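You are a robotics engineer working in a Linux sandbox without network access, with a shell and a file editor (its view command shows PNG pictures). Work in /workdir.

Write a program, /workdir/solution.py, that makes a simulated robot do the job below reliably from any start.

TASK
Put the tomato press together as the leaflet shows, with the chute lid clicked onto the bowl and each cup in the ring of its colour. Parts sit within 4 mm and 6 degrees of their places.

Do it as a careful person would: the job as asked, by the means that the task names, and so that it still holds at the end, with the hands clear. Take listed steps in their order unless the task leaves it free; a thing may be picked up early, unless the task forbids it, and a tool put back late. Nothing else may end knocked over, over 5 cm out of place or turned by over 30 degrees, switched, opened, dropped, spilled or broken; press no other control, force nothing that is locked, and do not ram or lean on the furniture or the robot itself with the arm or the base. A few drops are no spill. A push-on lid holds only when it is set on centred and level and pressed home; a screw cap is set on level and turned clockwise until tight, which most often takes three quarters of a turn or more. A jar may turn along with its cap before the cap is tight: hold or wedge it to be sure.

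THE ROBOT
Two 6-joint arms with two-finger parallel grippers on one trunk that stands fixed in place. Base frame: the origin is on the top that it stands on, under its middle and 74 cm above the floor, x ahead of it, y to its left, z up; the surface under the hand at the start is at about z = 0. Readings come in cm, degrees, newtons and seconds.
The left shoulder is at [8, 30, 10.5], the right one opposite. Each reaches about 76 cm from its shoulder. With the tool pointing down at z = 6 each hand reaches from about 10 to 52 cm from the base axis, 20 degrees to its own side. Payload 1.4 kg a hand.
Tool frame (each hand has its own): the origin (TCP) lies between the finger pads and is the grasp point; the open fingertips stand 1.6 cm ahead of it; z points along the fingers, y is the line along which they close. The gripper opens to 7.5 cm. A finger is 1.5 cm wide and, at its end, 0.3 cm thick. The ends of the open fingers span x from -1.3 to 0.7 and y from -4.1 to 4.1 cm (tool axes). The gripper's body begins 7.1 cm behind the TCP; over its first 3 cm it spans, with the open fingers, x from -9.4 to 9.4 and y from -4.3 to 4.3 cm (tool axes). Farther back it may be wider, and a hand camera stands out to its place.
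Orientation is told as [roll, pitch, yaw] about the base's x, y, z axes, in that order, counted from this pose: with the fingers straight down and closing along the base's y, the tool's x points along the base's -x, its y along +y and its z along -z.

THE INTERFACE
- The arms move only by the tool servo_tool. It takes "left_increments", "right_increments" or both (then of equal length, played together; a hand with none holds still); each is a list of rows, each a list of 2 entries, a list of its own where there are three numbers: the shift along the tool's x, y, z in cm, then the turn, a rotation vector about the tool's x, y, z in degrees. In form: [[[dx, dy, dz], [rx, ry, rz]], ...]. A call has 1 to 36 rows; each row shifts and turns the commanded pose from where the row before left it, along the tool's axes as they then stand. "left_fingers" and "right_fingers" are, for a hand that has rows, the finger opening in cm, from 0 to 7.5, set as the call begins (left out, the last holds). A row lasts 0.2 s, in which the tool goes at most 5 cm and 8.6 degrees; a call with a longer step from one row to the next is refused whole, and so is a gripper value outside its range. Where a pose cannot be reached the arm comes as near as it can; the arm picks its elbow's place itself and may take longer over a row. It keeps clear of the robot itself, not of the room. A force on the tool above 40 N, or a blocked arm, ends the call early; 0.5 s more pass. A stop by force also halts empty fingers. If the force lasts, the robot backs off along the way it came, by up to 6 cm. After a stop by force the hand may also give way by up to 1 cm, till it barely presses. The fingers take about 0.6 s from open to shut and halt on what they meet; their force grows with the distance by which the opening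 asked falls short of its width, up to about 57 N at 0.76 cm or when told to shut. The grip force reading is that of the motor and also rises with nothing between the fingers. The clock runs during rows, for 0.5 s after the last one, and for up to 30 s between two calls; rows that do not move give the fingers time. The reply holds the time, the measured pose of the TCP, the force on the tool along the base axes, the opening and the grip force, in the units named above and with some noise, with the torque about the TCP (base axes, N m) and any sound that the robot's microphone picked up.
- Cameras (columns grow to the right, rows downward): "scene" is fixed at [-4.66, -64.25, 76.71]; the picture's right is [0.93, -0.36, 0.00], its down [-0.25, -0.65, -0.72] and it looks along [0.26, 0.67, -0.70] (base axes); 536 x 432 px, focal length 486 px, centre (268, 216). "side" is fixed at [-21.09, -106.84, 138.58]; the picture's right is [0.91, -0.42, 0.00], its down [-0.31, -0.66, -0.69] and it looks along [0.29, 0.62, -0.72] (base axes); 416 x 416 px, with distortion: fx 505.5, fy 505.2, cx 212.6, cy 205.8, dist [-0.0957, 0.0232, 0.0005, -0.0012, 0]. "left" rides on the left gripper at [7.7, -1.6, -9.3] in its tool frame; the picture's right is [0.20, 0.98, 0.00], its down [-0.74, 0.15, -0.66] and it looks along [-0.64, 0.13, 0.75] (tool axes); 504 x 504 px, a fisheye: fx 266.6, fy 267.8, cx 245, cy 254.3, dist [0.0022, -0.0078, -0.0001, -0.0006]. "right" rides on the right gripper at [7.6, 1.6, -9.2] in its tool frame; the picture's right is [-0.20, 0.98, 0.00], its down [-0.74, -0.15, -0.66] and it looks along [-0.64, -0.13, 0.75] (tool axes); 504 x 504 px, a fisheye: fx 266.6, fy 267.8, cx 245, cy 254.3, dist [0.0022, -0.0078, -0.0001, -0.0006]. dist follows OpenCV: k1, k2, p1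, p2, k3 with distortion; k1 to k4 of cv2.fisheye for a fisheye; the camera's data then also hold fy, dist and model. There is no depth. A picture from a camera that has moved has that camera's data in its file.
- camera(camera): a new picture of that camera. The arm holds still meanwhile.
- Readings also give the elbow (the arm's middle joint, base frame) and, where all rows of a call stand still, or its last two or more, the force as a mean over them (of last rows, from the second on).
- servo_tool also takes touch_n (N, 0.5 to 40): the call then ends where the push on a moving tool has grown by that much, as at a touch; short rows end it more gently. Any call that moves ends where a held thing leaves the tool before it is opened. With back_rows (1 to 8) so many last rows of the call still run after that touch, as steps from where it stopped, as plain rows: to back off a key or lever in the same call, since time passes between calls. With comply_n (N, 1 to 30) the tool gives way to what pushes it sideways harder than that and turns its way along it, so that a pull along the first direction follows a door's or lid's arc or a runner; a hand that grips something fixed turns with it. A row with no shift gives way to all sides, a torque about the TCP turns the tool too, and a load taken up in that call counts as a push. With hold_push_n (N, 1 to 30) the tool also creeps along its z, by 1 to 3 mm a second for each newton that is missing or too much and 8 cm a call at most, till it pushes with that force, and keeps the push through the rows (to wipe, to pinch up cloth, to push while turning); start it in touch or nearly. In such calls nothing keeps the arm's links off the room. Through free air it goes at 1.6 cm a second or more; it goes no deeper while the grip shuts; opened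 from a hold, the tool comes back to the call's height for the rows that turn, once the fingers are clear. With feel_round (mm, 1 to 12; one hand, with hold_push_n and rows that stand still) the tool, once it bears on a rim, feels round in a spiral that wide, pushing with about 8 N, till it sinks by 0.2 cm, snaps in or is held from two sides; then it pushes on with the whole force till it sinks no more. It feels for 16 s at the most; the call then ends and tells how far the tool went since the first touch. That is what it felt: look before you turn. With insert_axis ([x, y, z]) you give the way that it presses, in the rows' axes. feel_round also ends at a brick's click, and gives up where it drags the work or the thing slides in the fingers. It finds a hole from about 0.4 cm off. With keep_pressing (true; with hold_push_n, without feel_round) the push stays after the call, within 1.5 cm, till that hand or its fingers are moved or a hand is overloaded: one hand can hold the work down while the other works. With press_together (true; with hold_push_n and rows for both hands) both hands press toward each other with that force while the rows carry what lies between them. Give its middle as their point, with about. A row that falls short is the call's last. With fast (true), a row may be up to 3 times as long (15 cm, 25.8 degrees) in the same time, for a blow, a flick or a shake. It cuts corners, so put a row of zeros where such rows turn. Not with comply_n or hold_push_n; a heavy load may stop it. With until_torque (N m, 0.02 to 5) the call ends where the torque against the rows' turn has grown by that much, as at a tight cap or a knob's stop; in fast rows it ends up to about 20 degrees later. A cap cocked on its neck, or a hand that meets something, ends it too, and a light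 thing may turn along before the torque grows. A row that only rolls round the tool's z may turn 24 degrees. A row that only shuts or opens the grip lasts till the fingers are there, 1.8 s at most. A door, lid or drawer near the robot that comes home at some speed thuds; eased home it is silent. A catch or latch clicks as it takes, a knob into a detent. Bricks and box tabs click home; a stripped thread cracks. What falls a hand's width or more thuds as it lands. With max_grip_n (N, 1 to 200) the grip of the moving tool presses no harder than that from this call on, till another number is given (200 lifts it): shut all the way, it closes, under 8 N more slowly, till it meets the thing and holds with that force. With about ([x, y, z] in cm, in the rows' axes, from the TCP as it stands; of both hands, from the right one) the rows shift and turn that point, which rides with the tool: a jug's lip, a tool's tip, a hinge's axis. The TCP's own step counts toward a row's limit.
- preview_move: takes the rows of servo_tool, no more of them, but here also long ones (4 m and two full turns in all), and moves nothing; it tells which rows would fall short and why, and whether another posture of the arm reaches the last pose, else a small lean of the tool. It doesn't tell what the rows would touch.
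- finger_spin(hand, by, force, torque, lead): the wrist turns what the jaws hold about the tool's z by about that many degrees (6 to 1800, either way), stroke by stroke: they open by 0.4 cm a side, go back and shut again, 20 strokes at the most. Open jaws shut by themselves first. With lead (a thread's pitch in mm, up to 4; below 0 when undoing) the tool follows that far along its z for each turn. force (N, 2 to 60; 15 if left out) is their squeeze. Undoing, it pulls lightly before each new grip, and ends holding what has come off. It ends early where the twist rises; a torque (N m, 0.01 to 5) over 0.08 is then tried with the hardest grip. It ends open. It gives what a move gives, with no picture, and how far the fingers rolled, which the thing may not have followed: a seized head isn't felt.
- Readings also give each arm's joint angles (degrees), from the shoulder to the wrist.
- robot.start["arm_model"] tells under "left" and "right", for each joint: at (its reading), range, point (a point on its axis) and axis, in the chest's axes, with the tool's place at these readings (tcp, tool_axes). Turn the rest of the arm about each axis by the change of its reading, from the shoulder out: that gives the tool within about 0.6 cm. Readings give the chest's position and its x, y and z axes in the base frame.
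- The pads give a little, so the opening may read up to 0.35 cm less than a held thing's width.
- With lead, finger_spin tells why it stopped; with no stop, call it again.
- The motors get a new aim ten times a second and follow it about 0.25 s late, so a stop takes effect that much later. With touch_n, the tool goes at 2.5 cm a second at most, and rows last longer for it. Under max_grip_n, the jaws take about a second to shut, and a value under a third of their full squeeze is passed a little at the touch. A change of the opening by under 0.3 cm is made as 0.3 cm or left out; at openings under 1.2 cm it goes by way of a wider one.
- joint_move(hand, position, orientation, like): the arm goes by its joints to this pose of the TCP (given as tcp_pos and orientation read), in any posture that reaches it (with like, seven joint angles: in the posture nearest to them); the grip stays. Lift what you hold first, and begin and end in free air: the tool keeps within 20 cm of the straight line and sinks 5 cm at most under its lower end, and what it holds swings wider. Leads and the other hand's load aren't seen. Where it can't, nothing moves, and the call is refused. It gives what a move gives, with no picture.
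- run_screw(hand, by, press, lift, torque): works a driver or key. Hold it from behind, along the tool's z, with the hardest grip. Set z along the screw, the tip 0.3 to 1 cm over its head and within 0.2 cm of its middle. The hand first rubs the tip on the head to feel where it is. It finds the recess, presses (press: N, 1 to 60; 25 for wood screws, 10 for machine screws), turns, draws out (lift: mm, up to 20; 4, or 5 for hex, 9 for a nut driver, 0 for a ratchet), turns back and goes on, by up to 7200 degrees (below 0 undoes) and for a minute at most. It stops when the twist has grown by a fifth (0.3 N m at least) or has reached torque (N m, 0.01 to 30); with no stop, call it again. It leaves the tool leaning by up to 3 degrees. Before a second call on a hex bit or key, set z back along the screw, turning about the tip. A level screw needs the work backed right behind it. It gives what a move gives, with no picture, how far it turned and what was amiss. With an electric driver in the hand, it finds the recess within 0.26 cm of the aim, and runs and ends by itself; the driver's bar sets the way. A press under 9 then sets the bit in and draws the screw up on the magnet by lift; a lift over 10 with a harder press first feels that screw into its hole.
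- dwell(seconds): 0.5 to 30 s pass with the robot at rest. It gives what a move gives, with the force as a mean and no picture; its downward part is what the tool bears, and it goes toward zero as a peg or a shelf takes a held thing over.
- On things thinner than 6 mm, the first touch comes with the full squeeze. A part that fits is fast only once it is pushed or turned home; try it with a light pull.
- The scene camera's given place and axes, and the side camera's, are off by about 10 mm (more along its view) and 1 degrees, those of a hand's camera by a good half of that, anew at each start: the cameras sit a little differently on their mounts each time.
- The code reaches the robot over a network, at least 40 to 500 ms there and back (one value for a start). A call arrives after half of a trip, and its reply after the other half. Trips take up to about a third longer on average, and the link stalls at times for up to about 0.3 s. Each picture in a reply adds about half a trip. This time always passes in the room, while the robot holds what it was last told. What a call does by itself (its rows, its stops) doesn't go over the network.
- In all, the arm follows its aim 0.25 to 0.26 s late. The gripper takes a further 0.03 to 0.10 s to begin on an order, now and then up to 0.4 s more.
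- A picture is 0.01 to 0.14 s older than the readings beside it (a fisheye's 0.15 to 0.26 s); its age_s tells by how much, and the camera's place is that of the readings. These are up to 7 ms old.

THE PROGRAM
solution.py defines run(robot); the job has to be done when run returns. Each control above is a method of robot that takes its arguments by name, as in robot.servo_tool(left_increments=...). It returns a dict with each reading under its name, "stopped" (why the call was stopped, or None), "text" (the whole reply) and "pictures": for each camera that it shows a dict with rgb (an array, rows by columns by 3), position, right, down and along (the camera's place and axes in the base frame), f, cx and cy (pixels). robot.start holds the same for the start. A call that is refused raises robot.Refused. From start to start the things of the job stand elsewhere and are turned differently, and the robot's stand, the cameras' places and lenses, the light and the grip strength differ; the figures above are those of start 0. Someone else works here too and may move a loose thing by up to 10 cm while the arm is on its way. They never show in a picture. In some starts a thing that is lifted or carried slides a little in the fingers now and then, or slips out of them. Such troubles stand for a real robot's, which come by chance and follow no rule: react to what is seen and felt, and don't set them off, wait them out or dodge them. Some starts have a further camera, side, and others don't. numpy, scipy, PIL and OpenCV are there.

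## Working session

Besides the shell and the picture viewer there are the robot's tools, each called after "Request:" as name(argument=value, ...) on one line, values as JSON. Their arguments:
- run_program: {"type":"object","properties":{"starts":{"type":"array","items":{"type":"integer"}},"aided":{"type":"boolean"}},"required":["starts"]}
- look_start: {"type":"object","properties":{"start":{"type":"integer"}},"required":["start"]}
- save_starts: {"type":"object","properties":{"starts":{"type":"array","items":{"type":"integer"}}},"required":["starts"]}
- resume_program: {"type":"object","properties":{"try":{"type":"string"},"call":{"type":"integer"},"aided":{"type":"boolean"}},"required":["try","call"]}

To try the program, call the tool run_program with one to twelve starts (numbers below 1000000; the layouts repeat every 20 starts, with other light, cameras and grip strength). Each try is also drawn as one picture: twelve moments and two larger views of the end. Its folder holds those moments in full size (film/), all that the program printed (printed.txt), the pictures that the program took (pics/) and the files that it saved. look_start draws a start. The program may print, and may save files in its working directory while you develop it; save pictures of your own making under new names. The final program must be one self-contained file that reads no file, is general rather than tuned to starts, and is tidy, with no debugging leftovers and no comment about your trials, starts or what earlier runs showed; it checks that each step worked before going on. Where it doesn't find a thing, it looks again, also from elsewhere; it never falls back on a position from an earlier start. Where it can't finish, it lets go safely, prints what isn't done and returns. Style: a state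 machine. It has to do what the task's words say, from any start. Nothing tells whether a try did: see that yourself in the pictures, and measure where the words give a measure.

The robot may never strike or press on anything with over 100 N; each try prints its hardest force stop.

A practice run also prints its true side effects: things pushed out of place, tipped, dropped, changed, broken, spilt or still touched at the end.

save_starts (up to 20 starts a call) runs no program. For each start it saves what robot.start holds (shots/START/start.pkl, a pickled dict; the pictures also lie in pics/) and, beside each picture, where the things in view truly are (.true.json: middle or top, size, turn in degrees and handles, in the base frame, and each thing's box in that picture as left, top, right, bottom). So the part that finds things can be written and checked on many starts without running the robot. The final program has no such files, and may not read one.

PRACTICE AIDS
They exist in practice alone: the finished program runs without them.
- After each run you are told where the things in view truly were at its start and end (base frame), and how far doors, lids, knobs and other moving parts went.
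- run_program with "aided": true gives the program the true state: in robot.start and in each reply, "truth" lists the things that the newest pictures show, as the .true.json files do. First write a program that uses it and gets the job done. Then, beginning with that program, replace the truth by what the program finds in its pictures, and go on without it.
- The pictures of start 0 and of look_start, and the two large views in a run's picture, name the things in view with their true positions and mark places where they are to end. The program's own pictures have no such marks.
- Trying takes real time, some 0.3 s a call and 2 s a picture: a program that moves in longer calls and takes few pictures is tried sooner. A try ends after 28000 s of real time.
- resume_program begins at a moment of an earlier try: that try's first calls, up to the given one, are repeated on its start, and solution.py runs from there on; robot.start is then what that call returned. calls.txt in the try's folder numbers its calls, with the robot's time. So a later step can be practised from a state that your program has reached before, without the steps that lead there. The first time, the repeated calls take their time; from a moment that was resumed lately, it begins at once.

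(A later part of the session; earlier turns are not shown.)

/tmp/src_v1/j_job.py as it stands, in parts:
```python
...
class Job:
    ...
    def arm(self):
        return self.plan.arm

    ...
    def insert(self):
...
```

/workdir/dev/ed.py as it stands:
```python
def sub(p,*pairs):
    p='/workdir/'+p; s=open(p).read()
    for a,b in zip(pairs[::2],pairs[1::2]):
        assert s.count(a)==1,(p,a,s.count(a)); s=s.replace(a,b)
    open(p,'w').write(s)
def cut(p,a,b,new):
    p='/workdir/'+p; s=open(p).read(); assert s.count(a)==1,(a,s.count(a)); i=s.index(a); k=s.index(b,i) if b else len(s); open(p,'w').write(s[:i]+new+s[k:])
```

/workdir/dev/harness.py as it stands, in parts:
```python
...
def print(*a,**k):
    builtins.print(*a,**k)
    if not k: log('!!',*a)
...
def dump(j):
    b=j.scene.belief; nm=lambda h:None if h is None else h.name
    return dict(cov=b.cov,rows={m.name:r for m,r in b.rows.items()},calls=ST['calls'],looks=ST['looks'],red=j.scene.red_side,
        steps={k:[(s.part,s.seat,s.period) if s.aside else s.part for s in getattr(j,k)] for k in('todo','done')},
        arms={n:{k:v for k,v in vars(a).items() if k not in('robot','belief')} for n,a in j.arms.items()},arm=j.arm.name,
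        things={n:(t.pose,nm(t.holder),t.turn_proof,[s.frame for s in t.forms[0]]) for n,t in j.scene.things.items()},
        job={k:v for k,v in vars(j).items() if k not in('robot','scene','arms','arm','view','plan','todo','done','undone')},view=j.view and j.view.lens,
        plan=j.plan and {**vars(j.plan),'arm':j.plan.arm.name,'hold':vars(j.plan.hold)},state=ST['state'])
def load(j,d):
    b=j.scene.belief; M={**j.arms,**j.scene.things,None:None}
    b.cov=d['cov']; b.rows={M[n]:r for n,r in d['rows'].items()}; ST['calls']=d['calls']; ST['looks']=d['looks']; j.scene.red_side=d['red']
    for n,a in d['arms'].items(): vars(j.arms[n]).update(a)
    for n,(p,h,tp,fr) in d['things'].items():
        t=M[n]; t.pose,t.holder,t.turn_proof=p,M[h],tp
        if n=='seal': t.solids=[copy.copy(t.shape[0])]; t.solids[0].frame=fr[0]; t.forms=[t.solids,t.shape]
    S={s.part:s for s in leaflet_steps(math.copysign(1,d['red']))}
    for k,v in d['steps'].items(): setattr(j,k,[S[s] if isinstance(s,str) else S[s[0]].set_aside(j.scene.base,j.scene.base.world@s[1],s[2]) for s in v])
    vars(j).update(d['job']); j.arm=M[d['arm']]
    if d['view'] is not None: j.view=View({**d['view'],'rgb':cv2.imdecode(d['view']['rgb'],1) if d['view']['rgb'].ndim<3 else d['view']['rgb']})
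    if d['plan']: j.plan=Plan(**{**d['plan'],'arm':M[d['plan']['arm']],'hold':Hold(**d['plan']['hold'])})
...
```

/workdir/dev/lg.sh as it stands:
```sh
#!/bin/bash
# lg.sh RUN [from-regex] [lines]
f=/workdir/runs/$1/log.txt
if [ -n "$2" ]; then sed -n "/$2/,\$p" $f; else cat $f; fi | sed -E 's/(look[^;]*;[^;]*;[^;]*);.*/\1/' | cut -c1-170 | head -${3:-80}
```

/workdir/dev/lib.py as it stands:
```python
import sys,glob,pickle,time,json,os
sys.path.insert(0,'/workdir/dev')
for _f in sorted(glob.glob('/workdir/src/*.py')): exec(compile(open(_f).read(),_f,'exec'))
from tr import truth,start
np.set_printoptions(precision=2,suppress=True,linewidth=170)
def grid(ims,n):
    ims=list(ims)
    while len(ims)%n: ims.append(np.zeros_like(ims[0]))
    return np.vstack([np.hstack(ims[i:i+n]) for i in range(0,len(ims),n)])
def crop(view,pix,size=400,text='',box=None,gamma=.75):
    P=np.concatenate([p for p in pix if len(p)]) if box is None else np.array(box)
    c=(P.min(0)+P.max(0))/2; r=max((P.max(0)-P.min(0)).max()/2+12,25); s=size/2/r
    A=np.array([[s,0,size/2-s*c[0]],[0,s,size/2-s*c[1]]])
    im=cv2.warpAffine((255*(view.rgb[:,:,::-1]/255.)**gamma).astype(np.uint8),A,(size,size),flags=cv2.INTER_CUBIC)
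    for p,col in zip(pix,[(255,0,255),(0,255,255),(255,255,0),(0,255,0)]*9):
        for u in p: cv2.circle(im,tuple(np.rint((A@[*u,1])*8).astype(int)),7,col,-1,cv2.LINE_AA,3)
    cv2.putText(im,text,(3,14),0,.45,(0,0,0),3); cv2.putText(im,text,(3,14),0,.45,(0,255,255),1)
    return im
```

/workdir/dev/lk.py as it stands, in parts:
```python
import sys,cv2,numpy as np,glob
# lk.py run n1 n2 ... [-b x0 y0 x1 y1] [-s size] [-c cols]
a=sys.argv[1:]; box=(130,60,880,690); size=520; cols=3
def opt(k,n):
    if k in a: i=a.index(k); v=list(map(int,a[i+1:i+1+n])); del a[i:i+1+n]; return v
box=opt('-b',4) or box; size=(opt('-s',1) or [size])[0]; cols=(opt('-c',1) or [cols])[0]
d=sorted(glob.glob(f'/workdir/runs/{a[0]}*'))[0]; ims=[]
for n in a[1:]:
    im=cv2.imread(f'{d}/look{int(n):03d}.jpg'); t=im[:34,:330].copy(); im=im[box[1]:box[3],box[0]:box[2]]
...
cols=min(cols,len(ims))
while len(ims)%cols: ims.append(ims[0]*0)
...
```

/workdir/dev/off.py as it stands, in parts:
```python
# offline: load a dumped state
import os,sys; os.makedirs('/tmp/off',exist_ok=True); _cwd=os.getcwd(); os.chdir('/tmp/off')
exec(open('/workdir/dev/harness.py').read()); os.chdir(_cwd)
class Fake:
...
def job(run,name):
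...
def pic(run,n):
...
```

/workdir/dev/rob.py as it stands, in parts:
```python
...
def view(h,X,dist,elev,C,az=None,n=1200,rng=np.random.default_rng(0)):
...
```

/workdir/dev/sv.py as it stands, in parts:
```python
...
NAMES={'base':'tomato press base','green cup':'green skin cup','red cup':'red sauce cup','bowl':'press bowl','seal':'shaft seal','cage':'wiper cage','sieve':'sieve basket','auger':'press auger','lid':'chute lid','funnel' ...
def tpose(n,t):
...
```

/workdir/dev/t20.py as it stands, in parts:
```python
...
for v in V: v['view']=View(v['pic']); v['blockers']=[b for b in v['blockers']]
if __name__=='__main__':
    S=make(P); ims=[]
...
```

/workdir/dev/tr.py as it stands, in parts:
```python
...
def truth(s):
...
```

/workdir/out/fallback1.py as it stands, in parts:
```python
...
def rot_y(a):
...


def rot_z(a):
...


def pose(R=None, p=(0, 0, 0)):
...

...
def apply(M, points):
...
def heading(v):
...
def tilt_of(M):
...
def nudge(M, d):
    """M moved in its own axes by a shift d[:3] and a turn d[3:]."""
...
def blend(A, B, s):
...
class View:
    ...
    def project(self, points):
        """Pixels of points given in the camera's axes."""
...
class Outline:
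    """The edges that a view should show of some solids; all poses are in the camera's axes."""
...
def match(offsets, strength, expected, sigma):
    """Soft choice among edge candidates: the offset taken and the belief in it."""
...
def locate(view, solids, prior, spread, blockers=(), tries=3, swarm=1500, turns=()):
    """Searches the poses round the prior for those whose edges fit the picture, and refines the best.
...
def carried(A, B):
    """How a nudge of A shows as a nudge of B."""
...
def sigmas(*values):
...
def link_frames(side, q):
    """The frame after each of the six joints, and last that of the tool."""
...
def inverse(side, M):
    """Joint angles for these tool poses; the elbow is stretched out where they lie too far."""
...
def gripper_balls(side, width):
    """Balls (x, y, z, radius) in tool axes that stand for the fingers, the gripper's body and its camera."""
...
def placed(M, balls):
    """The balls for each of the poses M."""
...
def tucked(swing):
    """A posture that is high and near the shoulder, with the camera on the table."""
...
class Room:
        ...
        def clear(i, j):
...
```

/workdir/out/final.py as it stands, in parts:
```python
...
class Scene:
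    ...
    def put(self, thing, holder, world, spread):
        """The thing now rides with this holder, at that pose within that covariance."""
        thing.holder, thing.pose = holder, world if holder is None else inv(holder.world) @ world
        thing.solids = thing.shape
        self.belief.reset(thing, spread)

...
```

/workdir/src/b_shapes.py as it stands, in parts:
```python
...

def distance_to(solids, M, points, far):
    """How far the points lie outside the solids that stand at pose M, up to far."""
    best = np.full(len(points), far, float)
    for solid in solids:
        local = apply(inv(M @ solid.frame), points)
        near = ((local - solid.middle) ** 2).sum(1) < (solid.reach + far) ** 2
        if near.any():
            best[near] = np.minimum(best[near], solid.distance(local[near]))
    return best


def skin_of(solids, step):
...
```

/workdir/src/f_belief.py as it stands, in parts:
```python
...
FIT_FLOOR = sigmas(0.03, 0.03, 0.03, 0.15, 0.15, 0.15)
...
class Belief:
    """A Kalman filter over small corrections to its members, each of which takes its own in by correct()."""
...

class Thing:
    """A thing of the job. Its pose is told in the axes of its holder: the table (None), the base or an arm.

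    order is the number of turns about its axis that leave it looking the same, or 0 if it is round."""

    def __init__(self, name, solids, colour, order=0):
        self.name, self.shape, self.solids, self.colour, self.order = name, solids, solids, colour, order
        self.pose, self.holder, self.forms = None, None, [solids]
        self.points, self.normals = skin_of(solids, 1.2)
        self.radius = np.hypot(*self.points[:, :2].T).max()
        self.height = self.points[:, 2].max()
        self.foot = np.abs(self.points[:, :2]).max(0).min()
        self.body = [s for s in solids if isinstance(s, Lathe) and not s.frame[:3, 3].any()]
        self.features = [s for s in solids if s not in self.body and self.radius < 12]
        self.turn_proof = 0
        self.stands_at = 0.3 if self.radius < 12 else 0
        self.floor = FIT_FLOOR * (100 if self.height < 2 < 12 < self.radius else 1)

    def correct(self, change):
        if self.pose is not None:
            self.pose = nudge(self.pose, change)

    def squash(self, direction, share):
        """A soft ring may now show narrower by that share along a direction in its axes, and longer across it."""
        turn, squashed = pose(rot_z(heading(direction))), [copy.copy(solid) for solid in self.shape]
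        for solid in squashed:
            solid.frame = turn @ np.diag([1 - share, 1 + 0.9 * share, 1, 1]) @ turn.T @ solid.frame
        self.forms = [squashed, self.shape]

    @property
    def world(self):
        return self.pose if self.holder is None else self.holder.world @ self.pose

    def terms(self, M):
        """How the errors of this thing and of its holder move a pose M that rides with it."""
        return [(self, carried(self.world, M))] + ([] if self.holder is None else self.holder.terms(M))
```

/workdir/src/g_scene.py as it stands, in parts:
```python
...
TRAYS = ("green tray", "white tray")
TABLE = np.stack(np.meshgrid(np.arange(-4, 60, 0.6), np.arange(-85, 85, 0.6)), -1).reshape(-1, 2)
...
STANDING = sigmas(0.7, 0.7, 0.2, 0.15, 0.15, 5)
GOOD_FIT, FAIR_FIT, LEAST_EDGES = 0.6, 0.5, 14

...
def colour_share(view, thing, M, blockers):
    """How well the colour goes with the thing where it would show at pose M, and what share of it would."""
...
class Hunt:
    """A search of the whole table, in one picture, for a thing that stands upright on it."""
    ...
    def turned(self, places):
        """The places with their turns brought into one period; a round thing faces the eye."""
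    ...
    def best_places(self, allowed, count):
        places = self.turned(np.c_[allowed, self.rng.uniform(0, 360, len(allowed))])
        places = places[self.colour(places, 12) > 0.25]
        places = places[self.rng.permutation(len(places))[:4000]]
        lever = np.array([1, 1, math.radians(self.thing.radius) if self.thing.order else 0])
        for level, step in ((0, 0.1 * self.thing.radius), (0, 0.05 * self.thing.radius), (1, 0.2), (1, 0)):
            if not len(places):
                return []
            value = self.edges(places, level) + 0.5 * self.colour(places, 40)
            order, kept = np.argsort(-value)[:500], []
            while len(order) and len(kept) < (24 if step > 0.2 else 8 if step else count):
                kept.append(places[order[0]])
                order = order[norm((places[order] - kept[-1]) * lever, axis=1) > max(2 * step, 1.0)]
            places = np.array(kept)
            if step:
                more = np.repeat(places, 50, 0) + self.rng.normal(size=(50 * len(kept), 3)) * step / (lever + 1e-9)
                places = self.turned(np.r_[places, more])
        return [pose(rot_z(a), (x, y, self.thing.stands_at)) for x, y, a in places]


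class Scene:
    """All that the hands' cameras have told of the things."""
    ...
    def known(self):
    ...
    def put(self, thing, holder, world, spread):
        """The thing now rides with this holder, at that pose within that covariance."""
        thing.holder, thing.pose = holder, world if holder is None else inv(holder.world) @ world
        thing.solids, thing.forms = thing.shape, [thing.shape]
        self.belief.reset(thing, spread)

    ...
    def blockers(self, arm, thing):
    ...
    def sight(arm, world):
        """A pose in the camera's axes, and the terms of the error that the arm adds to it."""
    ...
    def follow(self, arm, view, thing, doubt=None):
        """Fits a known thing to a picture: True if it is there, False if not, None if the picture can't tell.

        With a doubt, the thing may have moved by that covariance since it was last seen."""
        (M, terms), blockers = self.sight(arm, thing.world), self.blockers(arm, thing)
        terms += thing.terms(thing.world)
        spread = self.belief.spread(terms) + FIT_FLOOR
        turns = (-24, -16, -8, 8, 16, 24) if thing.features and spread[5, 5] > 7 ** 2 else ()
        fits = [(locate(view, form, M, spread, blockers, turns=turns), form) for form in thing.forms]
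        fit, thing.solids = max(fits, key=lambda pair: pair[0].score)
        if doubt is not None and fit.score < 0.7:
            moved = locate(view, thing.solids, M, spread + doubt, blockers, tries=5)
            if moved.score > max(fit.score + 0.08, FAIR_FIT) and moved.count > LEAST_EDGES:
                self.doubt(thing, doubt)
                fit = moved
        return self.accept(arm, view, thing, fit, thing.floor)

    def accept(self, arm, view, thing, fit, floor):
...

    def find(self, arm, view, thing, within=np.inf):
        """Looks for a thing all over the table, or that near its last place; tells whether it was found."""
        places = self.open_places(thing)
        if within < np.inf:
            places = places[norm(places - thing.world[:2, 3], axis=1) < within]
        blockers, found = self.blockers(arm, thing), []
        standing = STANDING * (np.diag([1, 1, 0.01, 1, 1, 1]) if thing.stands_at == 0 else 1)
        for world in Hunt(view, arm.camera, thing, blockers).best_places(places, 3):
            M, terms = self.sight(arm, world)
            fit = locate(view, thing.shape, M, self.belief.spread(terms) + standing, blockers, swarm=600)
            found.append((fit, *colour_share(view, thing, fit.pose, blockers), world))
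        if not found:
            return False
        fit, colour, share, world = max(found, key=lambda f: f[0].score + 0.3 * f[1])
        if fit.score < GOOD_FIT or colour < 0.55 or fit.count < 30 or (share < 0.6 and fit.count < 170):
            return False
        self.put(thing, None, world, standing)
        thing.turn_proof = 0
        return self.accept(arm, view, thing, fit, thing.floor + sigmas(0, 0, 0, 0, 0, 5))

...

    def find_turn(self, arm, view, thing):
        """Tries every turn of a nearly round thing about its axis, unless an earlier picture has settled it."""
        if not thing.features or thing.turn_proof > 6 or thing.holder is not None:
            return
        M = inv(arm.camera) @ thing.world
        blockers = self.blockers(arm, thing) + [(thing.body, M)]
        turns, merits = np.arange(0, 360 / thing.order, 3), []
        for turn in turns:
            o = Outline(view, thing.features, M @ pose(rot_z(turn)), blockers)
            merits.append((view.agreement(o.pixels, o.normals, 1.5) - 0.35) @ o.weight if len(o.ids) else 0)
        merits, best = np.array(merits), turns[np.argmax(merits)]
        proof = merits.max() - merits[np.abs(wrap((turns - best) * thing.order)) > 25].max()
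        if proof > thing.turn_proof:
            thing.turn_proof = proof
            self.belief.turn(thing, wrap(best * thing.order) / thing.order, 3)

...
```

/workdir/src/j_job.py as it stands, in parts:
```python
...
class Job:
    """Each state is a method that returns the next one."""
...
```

```bash
cd /workdir && grep -n "!!\|DROPPED" runs/017_start12/log.txt | sed -n 7,22p | cut -c1-140; grep -n "find base" runs/017_start7/log.txt runs/014_start7/log.txt | head; dev/lg.sh 017_start12 '^grasp.*seal' 34
```

```text
106:!! no grip takes it from where it is to its seat
133:!! it isn't in the fingers
169:!! it isn't in the fingers
262:!! it doesn't sit right
264:!! no grip takes it from where it is to its seat
296:!! it left the fingers over its seat
306:!! it isn't to be seen on its seat
351:!! The seal was not found.
394:!! The seal was not found.
416:DROPPED from 8.2
417:!! the arm was stopped: the held thing left the tool
441:DROPPED from 13.0
442:!! the arm was stopped: the held thing left the tool
470:DROPPED from 12.2
471:!! the arm was stopped: the held thing left the tool
497:DROPPED from 9.2
runs/017_start7/log.txt:44:    find base False 
runs/017_start7/log.txt:51:    find base False 
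runs/017_start7/log.txt:59:    find base False 
runs/017_start7/log.txt:70:    find base False 
runs/017_start7/log.txt:99:    find base False 
runs/017_start7/log.txt:106:    find base False 
runs/017_start7/log.txt:112:    find base False 
runs/017_start7/log.txt:119:    find base False 
runs/017_start7/log.txt:129:    find base False 
runs/017_start7/log.txt:147:    find base False 
grasp #66 seal aside 361s
    move#67 l n4 err -0.08 0.05 0.03 dq 0.3 F [0.0, 0.7, 3.8] w 5.52
  look14#68 l True seal 0.81/114 d0.09 a0.2; base 0.88/167 d0.08 a0.2; bowl 0.58/22 d0.02 a0.0
     truth -21.23 -4.99 1.00 [0.4, 1.6] tilt 0 yaw -103.0 | est -21.22 -5.12 0.82 yaw -52
    move#69 l n3 err -0.01 0.03 -0.01 dq 0.1 F [0.3, 1.1, 1.9] w 5.52
    move#70 l n4 err -0.05 -0.02 0.08 dq 0.3 F [-0.9, 1.0, 2.4] w 5.52 push 0
    ## servo_tool {'left_fingers': 4.2} stopped in row 1 (left hand): the held thing left the tool; the commanded pose is now the measured one
    fingers 4.20 -> 4.04 3.4
    move#72 l n5 err 0.10 0.02 -0.10 dq 0.4 F [-0.2, 0.8, -3.1] w 4.3
    find bowl False 
  look15#73 l True seal 0.81/114 d1.84 a1.1; base 0.88/164 d0.11 a0.1; bowl 0.37/24 d0.08 a0.1 MISS
     inhand 0.00 -0.03 -1.96 0.45 0.95 -0.22 | off seat -43.52 -4.82 -0.04 tilt 1.3 yaw -51.8
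     truth -21.42 -4.78 1.00 [0.4, 1.6] tilt 0 yaw -104.0 | est -21.49 -4.97 0.86 yaw -52
lost #73 seal aside 382s
    fingers 5.54 -> 5.5 0.1
  look16#75 l None base 0.89/161 d0.08 a0.2; bowl 0.52/28 d0.02 a0.0; sieve 0.81/104 d0.04 a0.1
     truth -21.42 -4.78 1.00 [0.4, 1.6] tilt 0 yaw -104.0 | est -21.48 -4.97 0.89 yaw -52
!! it isn't in the fingers
seek #75 seal aside 390s
    find seal True 24.77 39.33 0.26
choose #75 seal aside 392s
  plan left tilt 0 drop 0.5 cost 12.0
reach #75 seal aside 397s
    move#76 l n3 err 0.09 -0.08 -0.02 dq 0.2 F [-0.4, -0.9, -2.4] w 5.5
    find bowl False 
  look17#77 l True seal 0.82/115 d1.06 a0.1; seal 0.84/113 d0.16 a0.1; base 0.87/192 d0.12 a0.3
     truth -21.42 -4.78 1.00 [0.4, 1.6] tilt 0 yaw -104.0 | est -21.47 -4.99 0.90 yaw -80
  plan left tilt 0 drop 0.3 cost 12.1
grasp #77 seal aside 407s
    move#78 l n4 err -0.04 -0.04 0.06 dq 0.3 F [0.4, -1.3, 3.1] w 5.5
  look18#79 l True seal 0.79/113 d0.15 a0.2; base 0.88/168 d0.16 a0.2; bowl 0.52/28 d0.02 a0.0
     truth -21.42 -4.78 1.00 [0.4, 1.6] tilt 0 yaw -104.0 | est -21.46 -4.99 0.91 yaw -80
    move#80 l n3 err 0.11 0.15 0.01 dq 0.4 F [0.0, -0.8, 2.5] w 5.5
    move#81 l n2 err -0.04 -0.07 -0.06 dq 0.1 F [4.6, 3.5, -0.8] w 5.5
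```

```bash
cd /workdir && dev/lg.sh 017_start7 '^begin' 62 | grep -v "plan \|inhand" | cut -c1-150; sed -n 155,170p runs/017_start12/log.txt | cut -c1-150; grep -c "base [0-9./]* d[0-9.]* a[0-9.]* MISS" runs/01[45]*/log.txt | grep -v ":0"
```

```text
begin #8  100s
  missing [] red 47
choose #8 red cup 100s
    move#9 l n29 err -0.15 0.17 0.19 dq 0.6 F [0.8, -0.7, -2.0] w 7.49
reach #9 red cup 115s
    move#10 r n9 err 0.10 -0.08 0.07 dq 0.3 F [-0.4, 1.5, 2.6] w 2.38
  look1#11 r True red cup 0.81/153 d0.39 a0.6; green cup 0.77/100 d0.28 a0.1; funnel 0.75/166 d0.11 a0.1
     truth 30.50 -12.65 3.90 [0.4, 7.4] tilt 0 yaw 1.0 | est 30.64 -12.53 3.94 yaw -75
grasp #11 red cup 124s
    move#12 r n4 err -0.01 -0.06 0.09 dq 0.2 F [3.4, 1.6, 2.6] w 2.38
  look2#13 r True red cup 0.80/155 d0.05 a0.4; green cup 0.80/99 d0.08 a0.1; funnel 0.74/163 d0.03 a0.1
     truth 30.50 -12.65 3.90 [0.4, 7.4] tilt 0 yaw 1.0 | est 30.66 -12.54 3.96 yaw -75
    move#14 r n3 err 0.05 0.02 0.10 dq 0.2 F [-0.3, 0.2, 2.0] w 2.38
    move#15 r n5 err -0.02 -0.04 0.02 dq 0.2 F [0.5, -1.0, 1.9] w 2.38 push 0
    fingers 0.00 -> 0.36 59.1
    move#17 r n5 err -0.19 -0.13 -0.10 dq 0.3 F [-0.3, -1.1, -4.0] w 0.36
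    find lid False 
  look3#18 r True red cup 0.76/152 d0.21 a1.9; green cup 0.81/93 d0.05 a0.1; funnel 0.74/173 d0.07 a0.1
     truth 30.68 -12.96 5.90 [2.1, 9.6] tilt 2 yaw 4.0 | est 30.90 -12.93 5.88 yaw -75
carry #18 red cup 151s
    move#19 r n11 err 0.01 0.06 -0.01 dq 0.3 F [-3.2, -2.5, -5.6] w 0.36
    move#20 r n3 err 0.12 0.19 0.09 dq 0.7 F [-2.4, -3.3, -4.3] w 2.84
DROPPED from 10.9
!! the arm was stopped: the held thing left the tool
    move#22 r n8 err -0.06 0.00 0.09 dq 0.2 F [-0.7, 2.3, 3.0] w 0.0
  look4#23 r None green cup 0.74/84 d0.42 a0.2; base 0.76/158 d0.14 a0.5; funnel 0.69/113 d0.05 a0.1
    find red cup False 
choose #23 green cup 176s
    move#24 r n24 err 0.05 -0.16 -0.02 dq 0.9 F [1.7, 1.5, 1.5] w 0.0
reach #24 green cup 188s
    move#26 l n45 err -0.28 -0.12 -0.12 dq 0.8 F [5.5, -7.9, 3.2] w 2.3
    find base False 
    find auger False 
  look5#27 l True green cup 0.72/150 d0.94 a1.6; base 0.09/221 d0.20 a0.2 MISS; funnel 0.57/59 d0.28 a0.4
     truth 16.34 -5.42 3.90 [0.4, 7.4] tilt 0 yaw -137.0 | est 18.86 -11.60 3.82 yaw -161
grasp #27 green cup 210s
    move#28 l n4 err -0.07 -0.01 -0.02 dq 0.2 F [4.3, -6.4, 1.9] w 2.3
    find base False 
    find auger False 
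  look6#29 l True green cup 0.74/144 d0.07 a0.2; base 0.06/214 d0.07 a0.1 MISS; funnel 0.63/57 d0.09 a0.1
     truth 16.34 -5.42 3.90 [0.4, 7.4] tilt 0 yaw -137.0 | est 18.86 -11.60 3.83 yaw -161
    move#30 l n3 err -0.07 -0.02 -0.32 dq 0.5 F [1.2, -1.7, 2.5] w 2.3
    move#31 l n5 err 0.05 -0.09 0.18 dq 0.2 F [0.6, 0.3, 2.4] w 2.3 push 0
    fingers 0.00 -> 0.36 59.2
    move#33 l n5 err 0.11 0.03 0.14 dq 0.4 F [0.2, 0.6, -4.8] w 0.36
    find base False 
    find auger False 
  look7#34 l True green cup 0.76/148 d0.19 a1.7; base 0.08/212 d0.21 a0.1 MISS; funnel 0.52/32 d0.10 a0.1
     truth 16.24 -5.41 6.00 [2.4, 9.6] tilt 2 yaw -139.0 | est 18.76 -11.54 5.84 yaw -161
carry #34 green cup 243s
    move#35 l n6 err -0.09 -0.11 0.22 dq 0.5 F [1.5, -3.8, 2.1] w 0.36
    move#36 l n3 err 0.08 -0.13 0.34 dq 0.3 F [1.7, -3.9, 3.3] w 2.84
DROPPED from 9.9
!! the arm was stopped: the held thing left the tool
    move#38 l n9 err 0.04 -0.08 0.08 dq 0.2 F [-1.0, -2.3, 3.4] w 0.0
    find base False 
  look19#86 l True seal 0.70/103 d0.16 a0.1; base 0.89/164 d0.13 a0.1; bowl 0.38/22 d0.04 a0.0 MISS; sieve 0.82/109 d0.08 a0.2; cage 0.58/182 d0.08 a0
     inhand -0.15 -0.03 -0.14 -0.46 0.35 0.21 | off seat -43.41 -4.71 1.90 tilt 0.2 yaw -79.3
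     truth -21.42 -4.78 3.00 [2.4, 3.6] tilt 0 yaw -104.0 | est -21.38 -4.87 2.80 yaw -79
carry #86 seal aside 445s
    move#88 l n43 err 0.21 0.21 -0.20 dq 1.2 F [1.1, -0.8, 0.9] w 4.2
    find red cup False 
  look20#89 l True seal 0.62/110 d2.08 a8.5; red cup 0.28/30 d0.23 a0.3 MISS; base 0.64/78 d0.66 a0.5; lid 0.63/115 d0.44 a0.4
     inhand 0.19 -0.75 -2.06 -1.41 -8.11 -2.67 | off seat -0.97 1.24 0.81 tilt 9.9 yaw -173.5
     truth 21.65 1.27 1.00 [0.4, 1.6] tilt 0 yaw 164.0 | est 21.17 1.08 1.70 yaw -173
  plan left tilt 0 drop 0.3 cost 12.1
lost #89 seal aside 472s
    fingers 5.54 -> 5.5 0.1
  look21#91 l None red cup 0.86/38 d0.17 a0.3; base 0.71/72 d0.30 a0.3; lid 0.68/132 d0.33 a0.3; seal 0.80/114 d0.80 a0.1
     truth 21.65 1.27 1.00 [0.4, 1.6] tilt 0 yaw 164.0 | est 21.75 1.42 0.77 yaw -174
!! it isn't in the fingers
seek #91 seal aside 480s
```

```bash
cd /workdir && python dev/lk.py 017_start7 4 5 -s 600 -c 2 && ls runs/017_start7/film | head -20; grep -h "truth" runs/017_start7/log.txt | head -0; dev/lg.sh 014_start7 '^choose.*green' 8; cat runs/017_start7/printed.txt | head -5; sed -n 22,28p runs/017_start7/calls.txt
```

```text
00_0s.png
01_35s.png
02_79s.png
03_104s.png
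04_135s.png
05_178s.png
06_223s.png
07_268s.png
08_319s.png
09_375s.png
10_468s.png
11_535s.png
choose #27 green cup 135s
    move#28 r n26 err -0.06 -0.01 0.01 dq 0.5 F [3.2, 1.0, 3.0] w 1.15
  plan left tilt 20 drop 0.0 cost 3.0
reach #28 green cup 144s
    move#30 l n45 err -0.20 -0.04 -0.04 dq 0.4 F [4.8, -6.6, 3.9] w 2.3
  look7#31 l True green cup 0.77/147 d1.18 a1.3; red cup 0.86/77 d0.03 a0.4; base 0.83/137 d0.11 a0.4
     truth 18.74 -11.63 3.90 [0.4, 7.4] tilt 0 yaw -135.0 | est 18.76 -11.58 3.85 yaw -161
  plan left tilt 20 drop 0.0 cost 3.4
red cup (10, 87, -1.1) False; green cup (4, 0, 1.3) True; bowl (2, 0, 0.4) True; seal (0, 0, 0.4) True; cage (3, 0, 0.4) True; sieve (1, 9, 0.0) False; auger (6, 0, 0.4) False; lid (2, 0, 0.4) False; funnel (4, 0, 0.4) False; pusher (5, 0, 0.4) True; The press is put together.
22 85.1 s servo_tool
23 85.5 s camera
24 96.0 s servo_tool
25 104.4 s servo_tool
26 107.2 s servo_tool
27 107.6 s camera
28 115.0 s servo_tool
```

View /workdir/out/a.png

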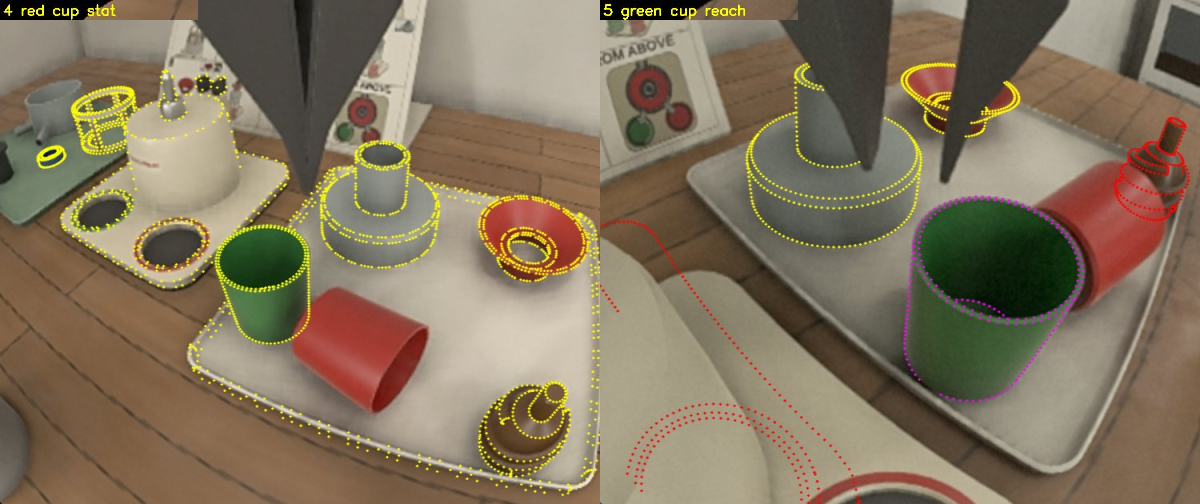

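```bash
cd /workdir && python - <<'E'
import glob,re,sys
sys.path.insert(0,'dev')
from sv import *
for f in sorted(glob.glob('runs/01[3457]*/log.txt')):
    s=int(f.split('start')[1].split('/')[0]); tr=truth(s%20); st=None; seen=set()
    for l in open(f):
        m=re.match(r'(\w+) #(\d+) (.*?) ?\d+s$',l)
        if m: st=m.groups()
        m=re.match(r'    find (.*) True (\S+) (\S+)',l)
        if m and m.group(1) not in seen and NAMES[m.group(1)] in tr:
            T=tpose(m.group(1),tr[NAMES[m.group(1)]]); d=math.hypot(float(m.group(2))-T[0,3],float(m.group(3))-T[1,3])
            if d>2.5 and (not '017' in f or st[2]!=m.group(1)) : seen.add(m.group(1)); print(f[5:16],m.group(1),round(d,1),st)
E
grep -n "look.*d[2-9]\.[0-9]* a" runs/01[45]*/log.txt | cut -c1-150 | head -20
```

```text
013_start16 seal 2.9 ('seek', '112', 'seal')
013_start2/ red cup 8.5 ('seek', '11', 'red cup')
015_start18 seal 3.3 ('seek', '108', 'seal')
015_start6/ bowl 3.3 ('lost', '71', 'bowl')
015_start6/ funnel 8.1 ('seek', '196', 'funnel')
017_start12 seal 44.5 ('seek', '91', 'seal aside')
017_start13 funnel 2.8 ('carry', '261', 'auger')
017_start7/ base 6.9 ('carry', '110', 'auger')
runs/014_start16/log.txt:108:  look13#59 l True bowl 0.84/197 d2.48 a1.4; sieve 0.73/203 d0.13 a0.6; cage 0.59/166 d0.12 a0.3; seal 0.78/44 d0.12 a0.1
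runs/015_start14/log.txt:23:  look1#18 r True red cup 0.74/154 d2.15 a1.2; funnel 0.84/158 d0.29 a0.1
```

```bash
cd /workdir && python - <<'E'
import glob,re,collections
R=[]; n=0
for f in sorted(glob.glob('runs/01[45]*/log.txt')):
    for l in open(f):
        m=re.match(r'(\w+) #(\d+) (.*?) ?\d+s$',l)
        if m: st=m.groups()
        if l.startswith('  look'):
            n+=1
            for name,s,c in re.findall(r'([a-z][a-z ]*?) ([\d.]+)/(\d+) d[\d.]+ a[\d.]+ MISS',re.sub(r'^  look\S+ \w \w+ ','',l)):
                if name!=st[2] and 'tray' not in name: R.append((float(s),int(c),name,f[7:16],l.split()[0],st[2]))
print(n,len(R))
for r in sorted(R):
    if r[1]>30 and r[0]<.46 or r[0]<.25: print(r)
E
```

```text
1280 32
(0.09, 15, 'cage', '4_start5/', 'look73#268', 'pusher')
(0.23, 268, 'bowl', '5_start9/', 'look35#194', 'seal')
(0.42, 97, 'auger', '4_start1/', 'look7#43', 'green cup')
(0.43, 39, 'lid', '5_start6/', 'look3#27', 'red cup')
(0.43, 72, 'auger', '5_start13', 'look9#46', 'green cup')
(0.44, 269, 'bowl', '5_start9/', 'look34#181', 'seal')
```

```bash
cd /workdir/dev && cat > prev.py <<'E'
# dev: where does the robot refuse to come nearer to its other arm?
def run(robot):
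    pass
def begin(j):
    import re
    rng=np.random.default_rng(1); L,R=j.arms['left'],j.arms['right']; out=[]
    for sw in (-35,-80):
        j.arm=R; j.go(tucked(sw)); j.arm=L
        T0=pose(rot_z(-70)@rot_y(-35)@TOOL_DOWN,(20,-8,22)); j.go(inverse(1,T0))
        for k in range(70):
            p=np.array([rng.uniform(8,28),rng.uniform(-42,-25),rng.uniform(3,20)])
            G=pose(rot_z(heading(p-[6,30,0]))@rot_y(-rng.uniform(20,55))@rot_z(rng.uniform(-70,70))@TOOL_DOWN,p)
            Ts=[blend(L.aim,G,s) for s in np.linspace(0,1,31)]
            rows=[[g[:3].tolist(),g[3:].tolist()] for g in (gap(a,b) for a,b in zip(Ts,Ts[1:]))]
            r=j.robot._r.preview_move(left_increments=rows)
            out.append((sw,R.q,np.array(Ts),r['text']))
    pickle.dump(out,open('prev.pkl','wb'))
    return None
Job.begin=begin
E
echo '{"extra":"/workdir/dev/prev.py"}' > cfg.json
```

```text
(no output)
```

Request:
run_program(starts=[1], aided=true)

```text
start 1: the program ran to its end; ended at 104 s after 161 calls; force stops 0; side effects: none; picture: runs/018_start1/film.png
truly, at the start (base frame, cm): tomato press base middle [33.2, 8.8, 7.5], turned -86.0 degrees; green skin cup middle [29.0, -13.0, 3.9], turned -136.0 degrees; red sauce cup middle [27.8, -24.3, 3.9], turned -86.0 degrees; press bowl middle [35.0, 46.7, 3.5], turned -83.0 degrees; shaft seal middle [25.7, 26.6, 1.0], turned -17.0 degrees; wiper cage middle [36.2, 29.5, 3.6], turned -164.0 degrees; sieve basket middle [20.0, 46.5, 4.2], turned -83.0 degrees; press auger middle [18.1, -31.3, 3.7], turned 160.0 degrees; feed funnel middle [47.3, -34.6, 2.2], turned -105.0 degrees; tomato pusher middle [21.2, 36.2, 4.4], turned -83.0 degrees; chute lid middle [42.6, -15.8, 4.7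], turned -86.0 degrees; white drying tray middle [36.4, -23.7, 0.6], turned -86.0 degrees; green drying tray middle [29.8, 38.8, 0.6], turned -83.0 degrees; press leaflet middle [60.1, 9.8, 13.3], turned -90.0 degrees
truly, at the end (base frame, cm): tomato press base middle [33.2, 8.8, 7.5], turned -86.0 degrees; green skin cup middle [29.0, -13.0, 3.9], turned -136.0 degrees; red sauce cup middle [27.8, -24.3, 3.9], turned -86.0 degrees; press bowl middle [35.0, 46.7, 3.5], turned -83.0 degrees; shaft seal middle [25.7, 26.6, 1.0], turned -17.0 degrees; wiper cage middle [36.2, 29.5, 3.6], turned -164.0 degrees; sieve basket middle [20.0, 46.5, 4.2], turned -83.0 degrees; press auger middle [18.1, -31.3, 3.7], turned 160.0 degrees; feed funnel middle [47.3, -34.6, 2.2], turned -105.0 degrees; tomato pusher middle [21.2, 36.2, 4.4], turned -83.0 degrees; chute lid middle [42.6, -15.8, 4.7], turned -86.0 degrees; white drying tray middle [36.4, -23.7, 0.6], turned -86.0 degrees
```

```bash
cd /workdir/dev && cat > t17.py <<'E'
from lib import *
import re
D=pickle.load(open('../runs/018_start1/prev.pkl','rb'))
print(D[0][3][:700]); 
def balls(side,q,w=7.5):
    F=link_frames(side,q); out={k:placed(F[k],b) for k,b in LINK_BALLS.items()}; g=placed(F[-1],gripper_balls(side,w))
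    out['fing']=g[g[:,3]==0]; out['body']=g[-14:-3]; out['cam']=g[-3:]
    return out
R=[]
for sw,qr,Ts,t in D:
    m=re.search(r'row (\d+)[^;()]*?meet the other',t); m2=re.search(r'rows? (\d+)',t)
    if not m: continue
    k=int(m.group(1)); A,B=balls(1,inverse(1,Ts[k])),balls(-1,qr)
    g={(a,b):(cdist(A[a][:,:3],B[b][:,:3])-A[a][:,3:]-B[b][:,3]).min() for a in A for b in B}
    o=sorted(g,key=g.get)[:2]; R.append((sw,m2.group(1)==m.group(1),round(g[o[0]],1),o[0],round(g[o[1]],1),o[1],Ts[k][:3,3].round()))
for r in sorted(R,key=lambda r:(r[0],r[2]))[::2]: print(*r)
E
python t17.py
```

```text
left hand would fall short: row 30 (row 30: the arm would meet the other arm; short by 0.5 cm and 1.0 degrees; no clear posture reaches the last pose from here; it does with the tool turned by [5.0, 9.0, -11.0] degrees about the base axes)
-80 True -0.3 ('fing', 1) 1.1 ('body', 1) [ 15. -29.  14.]
-80 True 0.4 ('fing', 1) 1.5 ('body', 1) [ 15. -26.  14.]
-80 True 1.0 ('fing', 1) 1.9 ('body', 1) [ 16. -21.  14.]
-80 True 1.2 ('body', 1) 1.2 ('fing', 1) [ 18. -24.  15.]
-80 True 1.5 ('body', 1) 2.7 ('fing', 1) [ 20. -23.  14.]
-80 True 1.6 ('fing', 1) 2.7 (4, 1) [ 15. -21.  17.]
-80 True 1.7 ('fing', 1) 2.4 ('body', 1) [ 19. -23.  18.]
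-80 True 1.8 ('body', 1) 2.0 ('fing', 1) [ 19. -22.  18.]
-80 True 1.8 ('fing', 1) 3.0 (4, 1) [ 16. -21.  17.]
-80 True 1.9 ('body', 1) 3.0 ('fing', 1) [ 15. -19.  12.]
-80 True 2.2 ('body', 1) 2.3 ('fing', 1) [ 17. -19.  16.]
-80 True 2.3 ('body', 1) 2.5 ('fing', 1) [ 17. -17.  19.]
-80 True 2.5 ('body', 1) 3.2 ('fing', 1) [ 17. -18.  19.]
-35 True -0.9 ('fing', 1) 1.9 ('body', 1) [ 11. -25.  18.]
-35 True -0.4 ('fing', 1) 1.5 ('body', 1) [ 14. -27.  13.]
-35 True -0.2 ('body', 1) 2.0 ('fing', 1) [ 12. -22.  16.]
-35 True -0.0 ('fing', 1) 2.1 ('body', 1) [ 14. -27.  14.]
-35 True 0.5 ('fing', 1) 2.4 ('body', 'cam') [ 16. -29.  13.]
-35 True 0.7 ('fing', 1) 3.5 ('cam', 1) [ 13. -28.  13.]
-35 True 0.8 ('fing', 1) 2.1 ('body', 1) [ 16. -26.  11.]
-35 True 0.8 ('fing', 1) 3.9 ('body', 'cam') [ 15. -26.  13.]
-35 True 1.2 ('fing', 1) 4.3 ('body', 1) [ 14. -24.   8.]
-35 True 2.3 ('fing', 1) 2.9 ('body', 1) [ 22. -28.   7.]
```

```bash
cd /workdir/dev && python - <<'E'
from ed import *
# ---- things
cut('src/f_belief.py','class Thing:',None,'''class Thing:
    """A thing of the job. Its pose is told in the axes of its holder: the table (None), the base or an arm.

    order is the number of turns about its axis that leave it looking the same, or 0 if it is round."""

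    def __init__(self, name, solids, colour, order=0):
        self.name, self.shape, self.solids, self.colour, self.order = name, solids, solids, colour, order
        self.pose, self.holder = None, None
        self.points, self.normals = skin_of(solids, 1.2)
        self.radius = np.hypot(*self.points[:, :2].T).max()
        self.height = self.points[:, 2].max()
        self.foot = np.abs(self.points[:, :2]).max(0).min()
        self.small = self.radius < 12
        self.body = [s for s in solids if isinstance(s, Lathe) and not s.frame[:3, 3].any()]
        self.features = [s for s in solids if s not in self.body and self.small]
        self.turn_proof = 0
        self.stands_at = 0.3 if self.small else 0
        self.floor = FIT_FLOOR * (100 if self.height < 2 and not self.small else 1)

    def correct(self, change):
        if self.pose is not None:
            self.pose = nudge(self.pose, change)

    def squash(self, direction, share):
        """A soft ring now shows narrower by that share along a direction in its axes, and longer across it."""
        turn = pose(rot_z(heading(direction)))
        self.solids = transformed(self.shape, turn @ np.diag([1 - share, 1 + 0.9 * share, 1, 1]) @ turn.T)

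    def lying_tilts(self):
        """The tilts at which it can lie on its side."""
        points = skin_of(self.shape if self.order == 2 else self.body, 0.3)[0]
        profile = np.c_[np.hypot(*points[:, :2].T), points[:, 2]]
        hull = ConvexHull(profile.round(1))
        sides = zip(hull.equations, profile[hull.simplices])
        return [heading((-z, r)) for (r, z, _), (a, b) in sides if r > 0.5 and norm(a - b) > 2]

    def resting(self, R):
        """Its pose when it rests at this orientation, with its middle over the origin."""
        middle = R @ UP * self.height / 2
        return pose(R, -np.r_[middle[:2], (self.points @ R[2]).min()])

    def about_middle(self, spread, R):
        """A covariance told about its middle in level axes, as that of a nudge when it has orientation R."""
        J = carried(pose(R.T, UP * self.height / 2), np.eye(4))
        return J @ spread @ J.T

    @property
    def world(self):
        return self.pose if self.holder is None else self.holder.world @ self.pose

    def terms(self, M):
        """How the errors of this thing and of its holder move a pose M that rides with it."""
        return [(self, carried(self.world, M))] + ([] if self.holder is None else self.holder.terms(M))
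''')
sub('src/b_shapes.py','def distance_to(','''def transformed(solids, M):
    copies = [copy.copy(solid) for solid in solids]
    for solid in copies:
        solid.frame = M @ solid.frame
    return copies


def distance_to(''')
# ---- scene
sub('src/g_scene.py',
'''GOOD_FIT, FAIR_FIT, LEAST_EDGES = 0.6, 0.5, 14''','''FALLEN = sigmas(0.7, 0.7, 0.6, 7, 7, 7)
GOOD_FIT, FAIR_FIT, NO_FIT, LEAST_EDGES = 0.6, 0.5, 0.3, 14''',
'''        places = self.turned(np.c_[allowed, self.rng.uniform(0, 360, len(allowed))])
        places = places[self.colour(places, 12) > 0.25]
        places = places[self.rng.permutation(len(places))[:4000]]
''','''        places = self.turned(np.c_[allowed, self.rng.uniform(0, 360, len(allowed))])
        places = np.repeat(places[self.colour(places, 12) > 0.25], 8 if self.thing.order == 1 else 1, 0)
        places[:, 2] = self.rng.uniform(0, 360, len(places))
        places = self.turned(places[self.rng.permutation(len(places))[:4000]])
''',
'''        thing.solids, thing.forms = thing.shape, [thing.shape]
''','''        thing.solids = thing.shape
''',
'''        fits = [(locate(view, form, M, spread, blockers, turns=turns), form) for form in thing.forms]
        fit, thing.solids = max(fits, key=lambda pair: pair[0].score)
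''','''        fit = locate(view, thing.solids, M, spread, blockers, turns=turns)
''')
cut('src/g_scene.py','    def find(self','    def find_turn','''    def find(self, arm, view, thing, within=np.inf, fallen=False):
        """Looks for a thing all over the table, or that near its last place; tells whether it was found.

        One that may have fallen is also sought aslant, and on its side."""
        places = self.open_places(thing, 0.5 if fallen else 0.8)
        if within < np.inf:
            places = places[norm(places - thing.world[:2, 3], axis=1) < within]
        standing = STANDING * (1 if thing.small else np.diag([1, 1, 0.01, 1, 1, 1]))
        upright = Hunt(view, arm.camera, thing, self.blockers(arm, thing)).best_places(places, 3)
        guesses = [(world, standing, 0.04, ()) for world in upright]
        if fallen and thing.small:
            guesses += [(world, thing.about_middle(FALLEN, world[:3, :3]), 0, ()) for world in upright]
            for tilt in thing.lying_tilts():
                rest = thing.resting(rot_y(tilt))
                lying = Thing(thing.name, transformed(thing.shape, rest), thing.colour, 1)
                turns = np.arange(0, 360 / thing.order, 15)[1:] if thing.features else ()
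                for world in Hunt(view, arm.camera, lying, self.blockers(arm, thing)).best_places(places, 2):
                    guesses.append((world @ rest, thing.about_middle(FALLEN, rest[:3, :3]), 0, turns))
        best, stands = (0, None), (thing.pose, thing.holder)
        for world, spread, bonus, turns in guesses:
            thing.pose, thing.holder = world, None
            (M, terms), blockers = self.sight(arm, world), self.blockers(arm, thing)
            fit = locate(view, thing.shape, M, self.belief.spread(terms) + spread, blockers,
                         swarm=600 if bonus else 2500, turns=turns)
            colour, share = colour_share(view, thing, fit.pose, blockers)
            if fit.score > GOOD_FIT and colour > 0.55 and fit.count > (30 if share > 0.6 else 170):
                best = max(best, (fit.score + 0.3 * colour + bonus, (fit, world, spread)), key=lambda pair: pair[0])
        thing.pose, thing.holder = stands
        if best[1] is None:
            return False
        fit, world, spread = best[1]
        self.put(thing, None, world, spread)
        thing.turn_proof = 0
        return self.accept(arm, view, thing, fit, thing.floor + sigmas(0, 0, 0, 0, 0, 5))

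    def open_places(self, thing, apart):
        """The places on the table that are apart from the other things by this share of both feet."""
        places = TABLE[norm(TABLE, axis=1) > 4 + thing.foot]
        for other in self.known():
            if other is not thing and other.holder is None and (other.name in TRAYS) == (thing.name in TRAYS):
                places = places[norm(places - other.pose[:2, 3], axis=1) > apart * (thing.foot + other.foot)]
        return places

''')
sub('dev/harness.py',"[s.frame for s in t.forms[0]])","[s.frame for s in t.solids])","t.solids[0].frame=fr[0]; t.forms=[t.solids,t.shape]","t.solids[0].frame=fr[0]")
E
cat > t18.py <<'E'
from off import *
from multiprocessing import Pool
def one(f):
    d=pickle.load(open(f,'rb')); j=Job(Fake()); load(j,d); t=j.scene.things[d['part']]; T=d['truth']; t0=time.time(); FITS.clear()
    r=j.scene.find(j.arm,j.view,t,np.inf,True); s=f"{f.split('/')[-2][9:]} {t.name} true tilt {T and T['tilt']} {time.time()-t0:.0f}s "
    pix=[]
    if r:
        fit=FITS[-1][2]; c=apply(t.world,[0,-.45*(t.name=='bowl'),t.height/2]); pix=[Outline(j.view,t.shape,fit.pose,FITS[-1][4],250).pixels]
        s+=f"fit {fit.score:.2f}/{fit.count:.0f} tilt {tilt_of(t.world):.0f} z {t.world[2,3]:.1f} err {T and c-T['centre']}"
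    c=j.view.project(apply(inv(j.arm.camera),T['centre'] if T else [*d['near'],3]))
    bad=(not r) or (T and (abs(tilt_of(t.world)-T['tilt'])>4 or np.linalg.norm(apply(t.world,[0,0,t.height/2])-T['centre'])>2))
    return s,bad,crop(j.view,pix,300,s[:32],box=[c-60,c+60])
if __name__=='__main__':
    S=Scene(Belief()); print({n:np.round(t.lying_tilts()).tolist() for n,t in S.things.items() if t.small})
    R=Pool(6).map(one,sorted(glob.glob('/workdir/runs/017*/fell*.pkl')),1)
    for s,b,im in R:
        if b or 'true tilt 0' not in s: print('BAD' if b else '   ',s)
    cv2.imwrite('/workdir/out/a.png',grid([im for s,b,im in R if b],6))
E
nproc; time python t18.py
```

```text
2
{'green cup': [87.0], 'red cup': [87.0], 'bowl': [90.0], 'funnel': [55.0], 'lid': [90.0, 122.0], 'sieve': [81.0], 'cage': [91.0], 'pusher': [82.0, 115.0], 'auger': [90.0, 118.0], 'seal': []}
    0 cage true tilt 8 29s fit 0.69/217 tilt 7 z 0.8 err [ 0.4  -0.32 -0.25]
    0 green cup true tilt 15 13s fit 0.85/57 tilt 16 z 0.7 err [-0.37 -0.52 -0.43]
    0 pusher true tilt 82 17s fit 0.84/31 tilt 82 z 2.0 err [ 0.54  0.59 -0.29]
    0 sieve true tilt 9 15s fit 0.82/176 tilt 10 z 1.0 err [0.52 0.13 0.02]
    11 cage true tilt 1 26s fit 0.62/196 tilt 0 z 0.6 err [ 1.05 -0.63 -0.61]
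BAD 11 funnel true tilt 0 15s 
    11 green cup true tilt 9 11s fit 0.91/56 tilt 11 z 0.3 err [ 0.67 -1.28 -0.57]
    11 lid true tilt 5 17s fit 0.72/45 tilt 5 z 1.1 err [0.14 0.02 0.2 ]
BAD 11 pusher true tilt 82 12s 
    11 sieve true tilt 64 16s fit 0.88/69 tilt 65 z 3.3 err [ 0.43 -0.36 -0.05]
BAD 12 auger true tilt 121 20s 
    12 cage true tilt 7 22s fit 0.65/213 tilt 6 z 0.8 err [ 0.56 -1.01 -0.16]
    12 green cup true tilt 87 11s fit 0.89/35 tilt 87 z 3.4 err [ 0.51 -1.19 -0.06]
    12 lid true tilt 5 16s fit 0.68/90 tilt 6 z 0.9 err [ 0.12 -0.74  0.06]
BAD 12 pusher true tilt 77 11s fit 0.66/88 tilt 0 z 0.9 err [-4.34 -8.63  1.78]
    12 sieve true tilt 81 12s fit 0.75/80 tilt 79 z 3.9 err [ 0.21 -1.33  0.31]
BAD 13 auger true tilt 117 31s fit 0.75/67 tilt 134 z 5.5 err [0.33 0.57 0.08]
BAD 13 lid true tilt 0 18s 
BAD 13 pusher true tilt 0 12s 
BAD 13 seal true tilt 18 5s 
    2 cage true tilt 5 22s fit 0.68/206 tilt 5 z 0.6 err [ 0.61 -0.05 -0.21]
    2 funnel true tilt 5 14s fit 0.65/111 tilt 4 z -0.0 err [ 1.   -0.18 -0.64]
    2 green cup true tilt 19 11s fit 0.80/84 tilt 19 z 0.6 err [ 0.69  0.1  -0.29]
    2 lid true tilt 7 20s fit 0.67/121 tilt 7 z 1.1 err [ 0.25  0.02 -0.01]
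    2 sieve true tilt 10 14s fit 0.84/207 tilt 10 z 1.0 err [0.59 0.1  0.06]
BAD 7 auger true tilt 0 29s 
BAD 7 funnel true tilt 0 14s 
BAD 7 lid true tilt 0 19s 
    7 red cup true tilt 87 12s fit 0.91/85 tilt 88 z 3.3 err [ 0.53 -0.39 -0.23]
    7 sieve true tilt 9 5s fit 0.80/150 tilt 10 z 1.0 err [ 0.55 -0.41  0.09]
real	3m0.401s
user	5m26.830s
sys	0m24.176s
```

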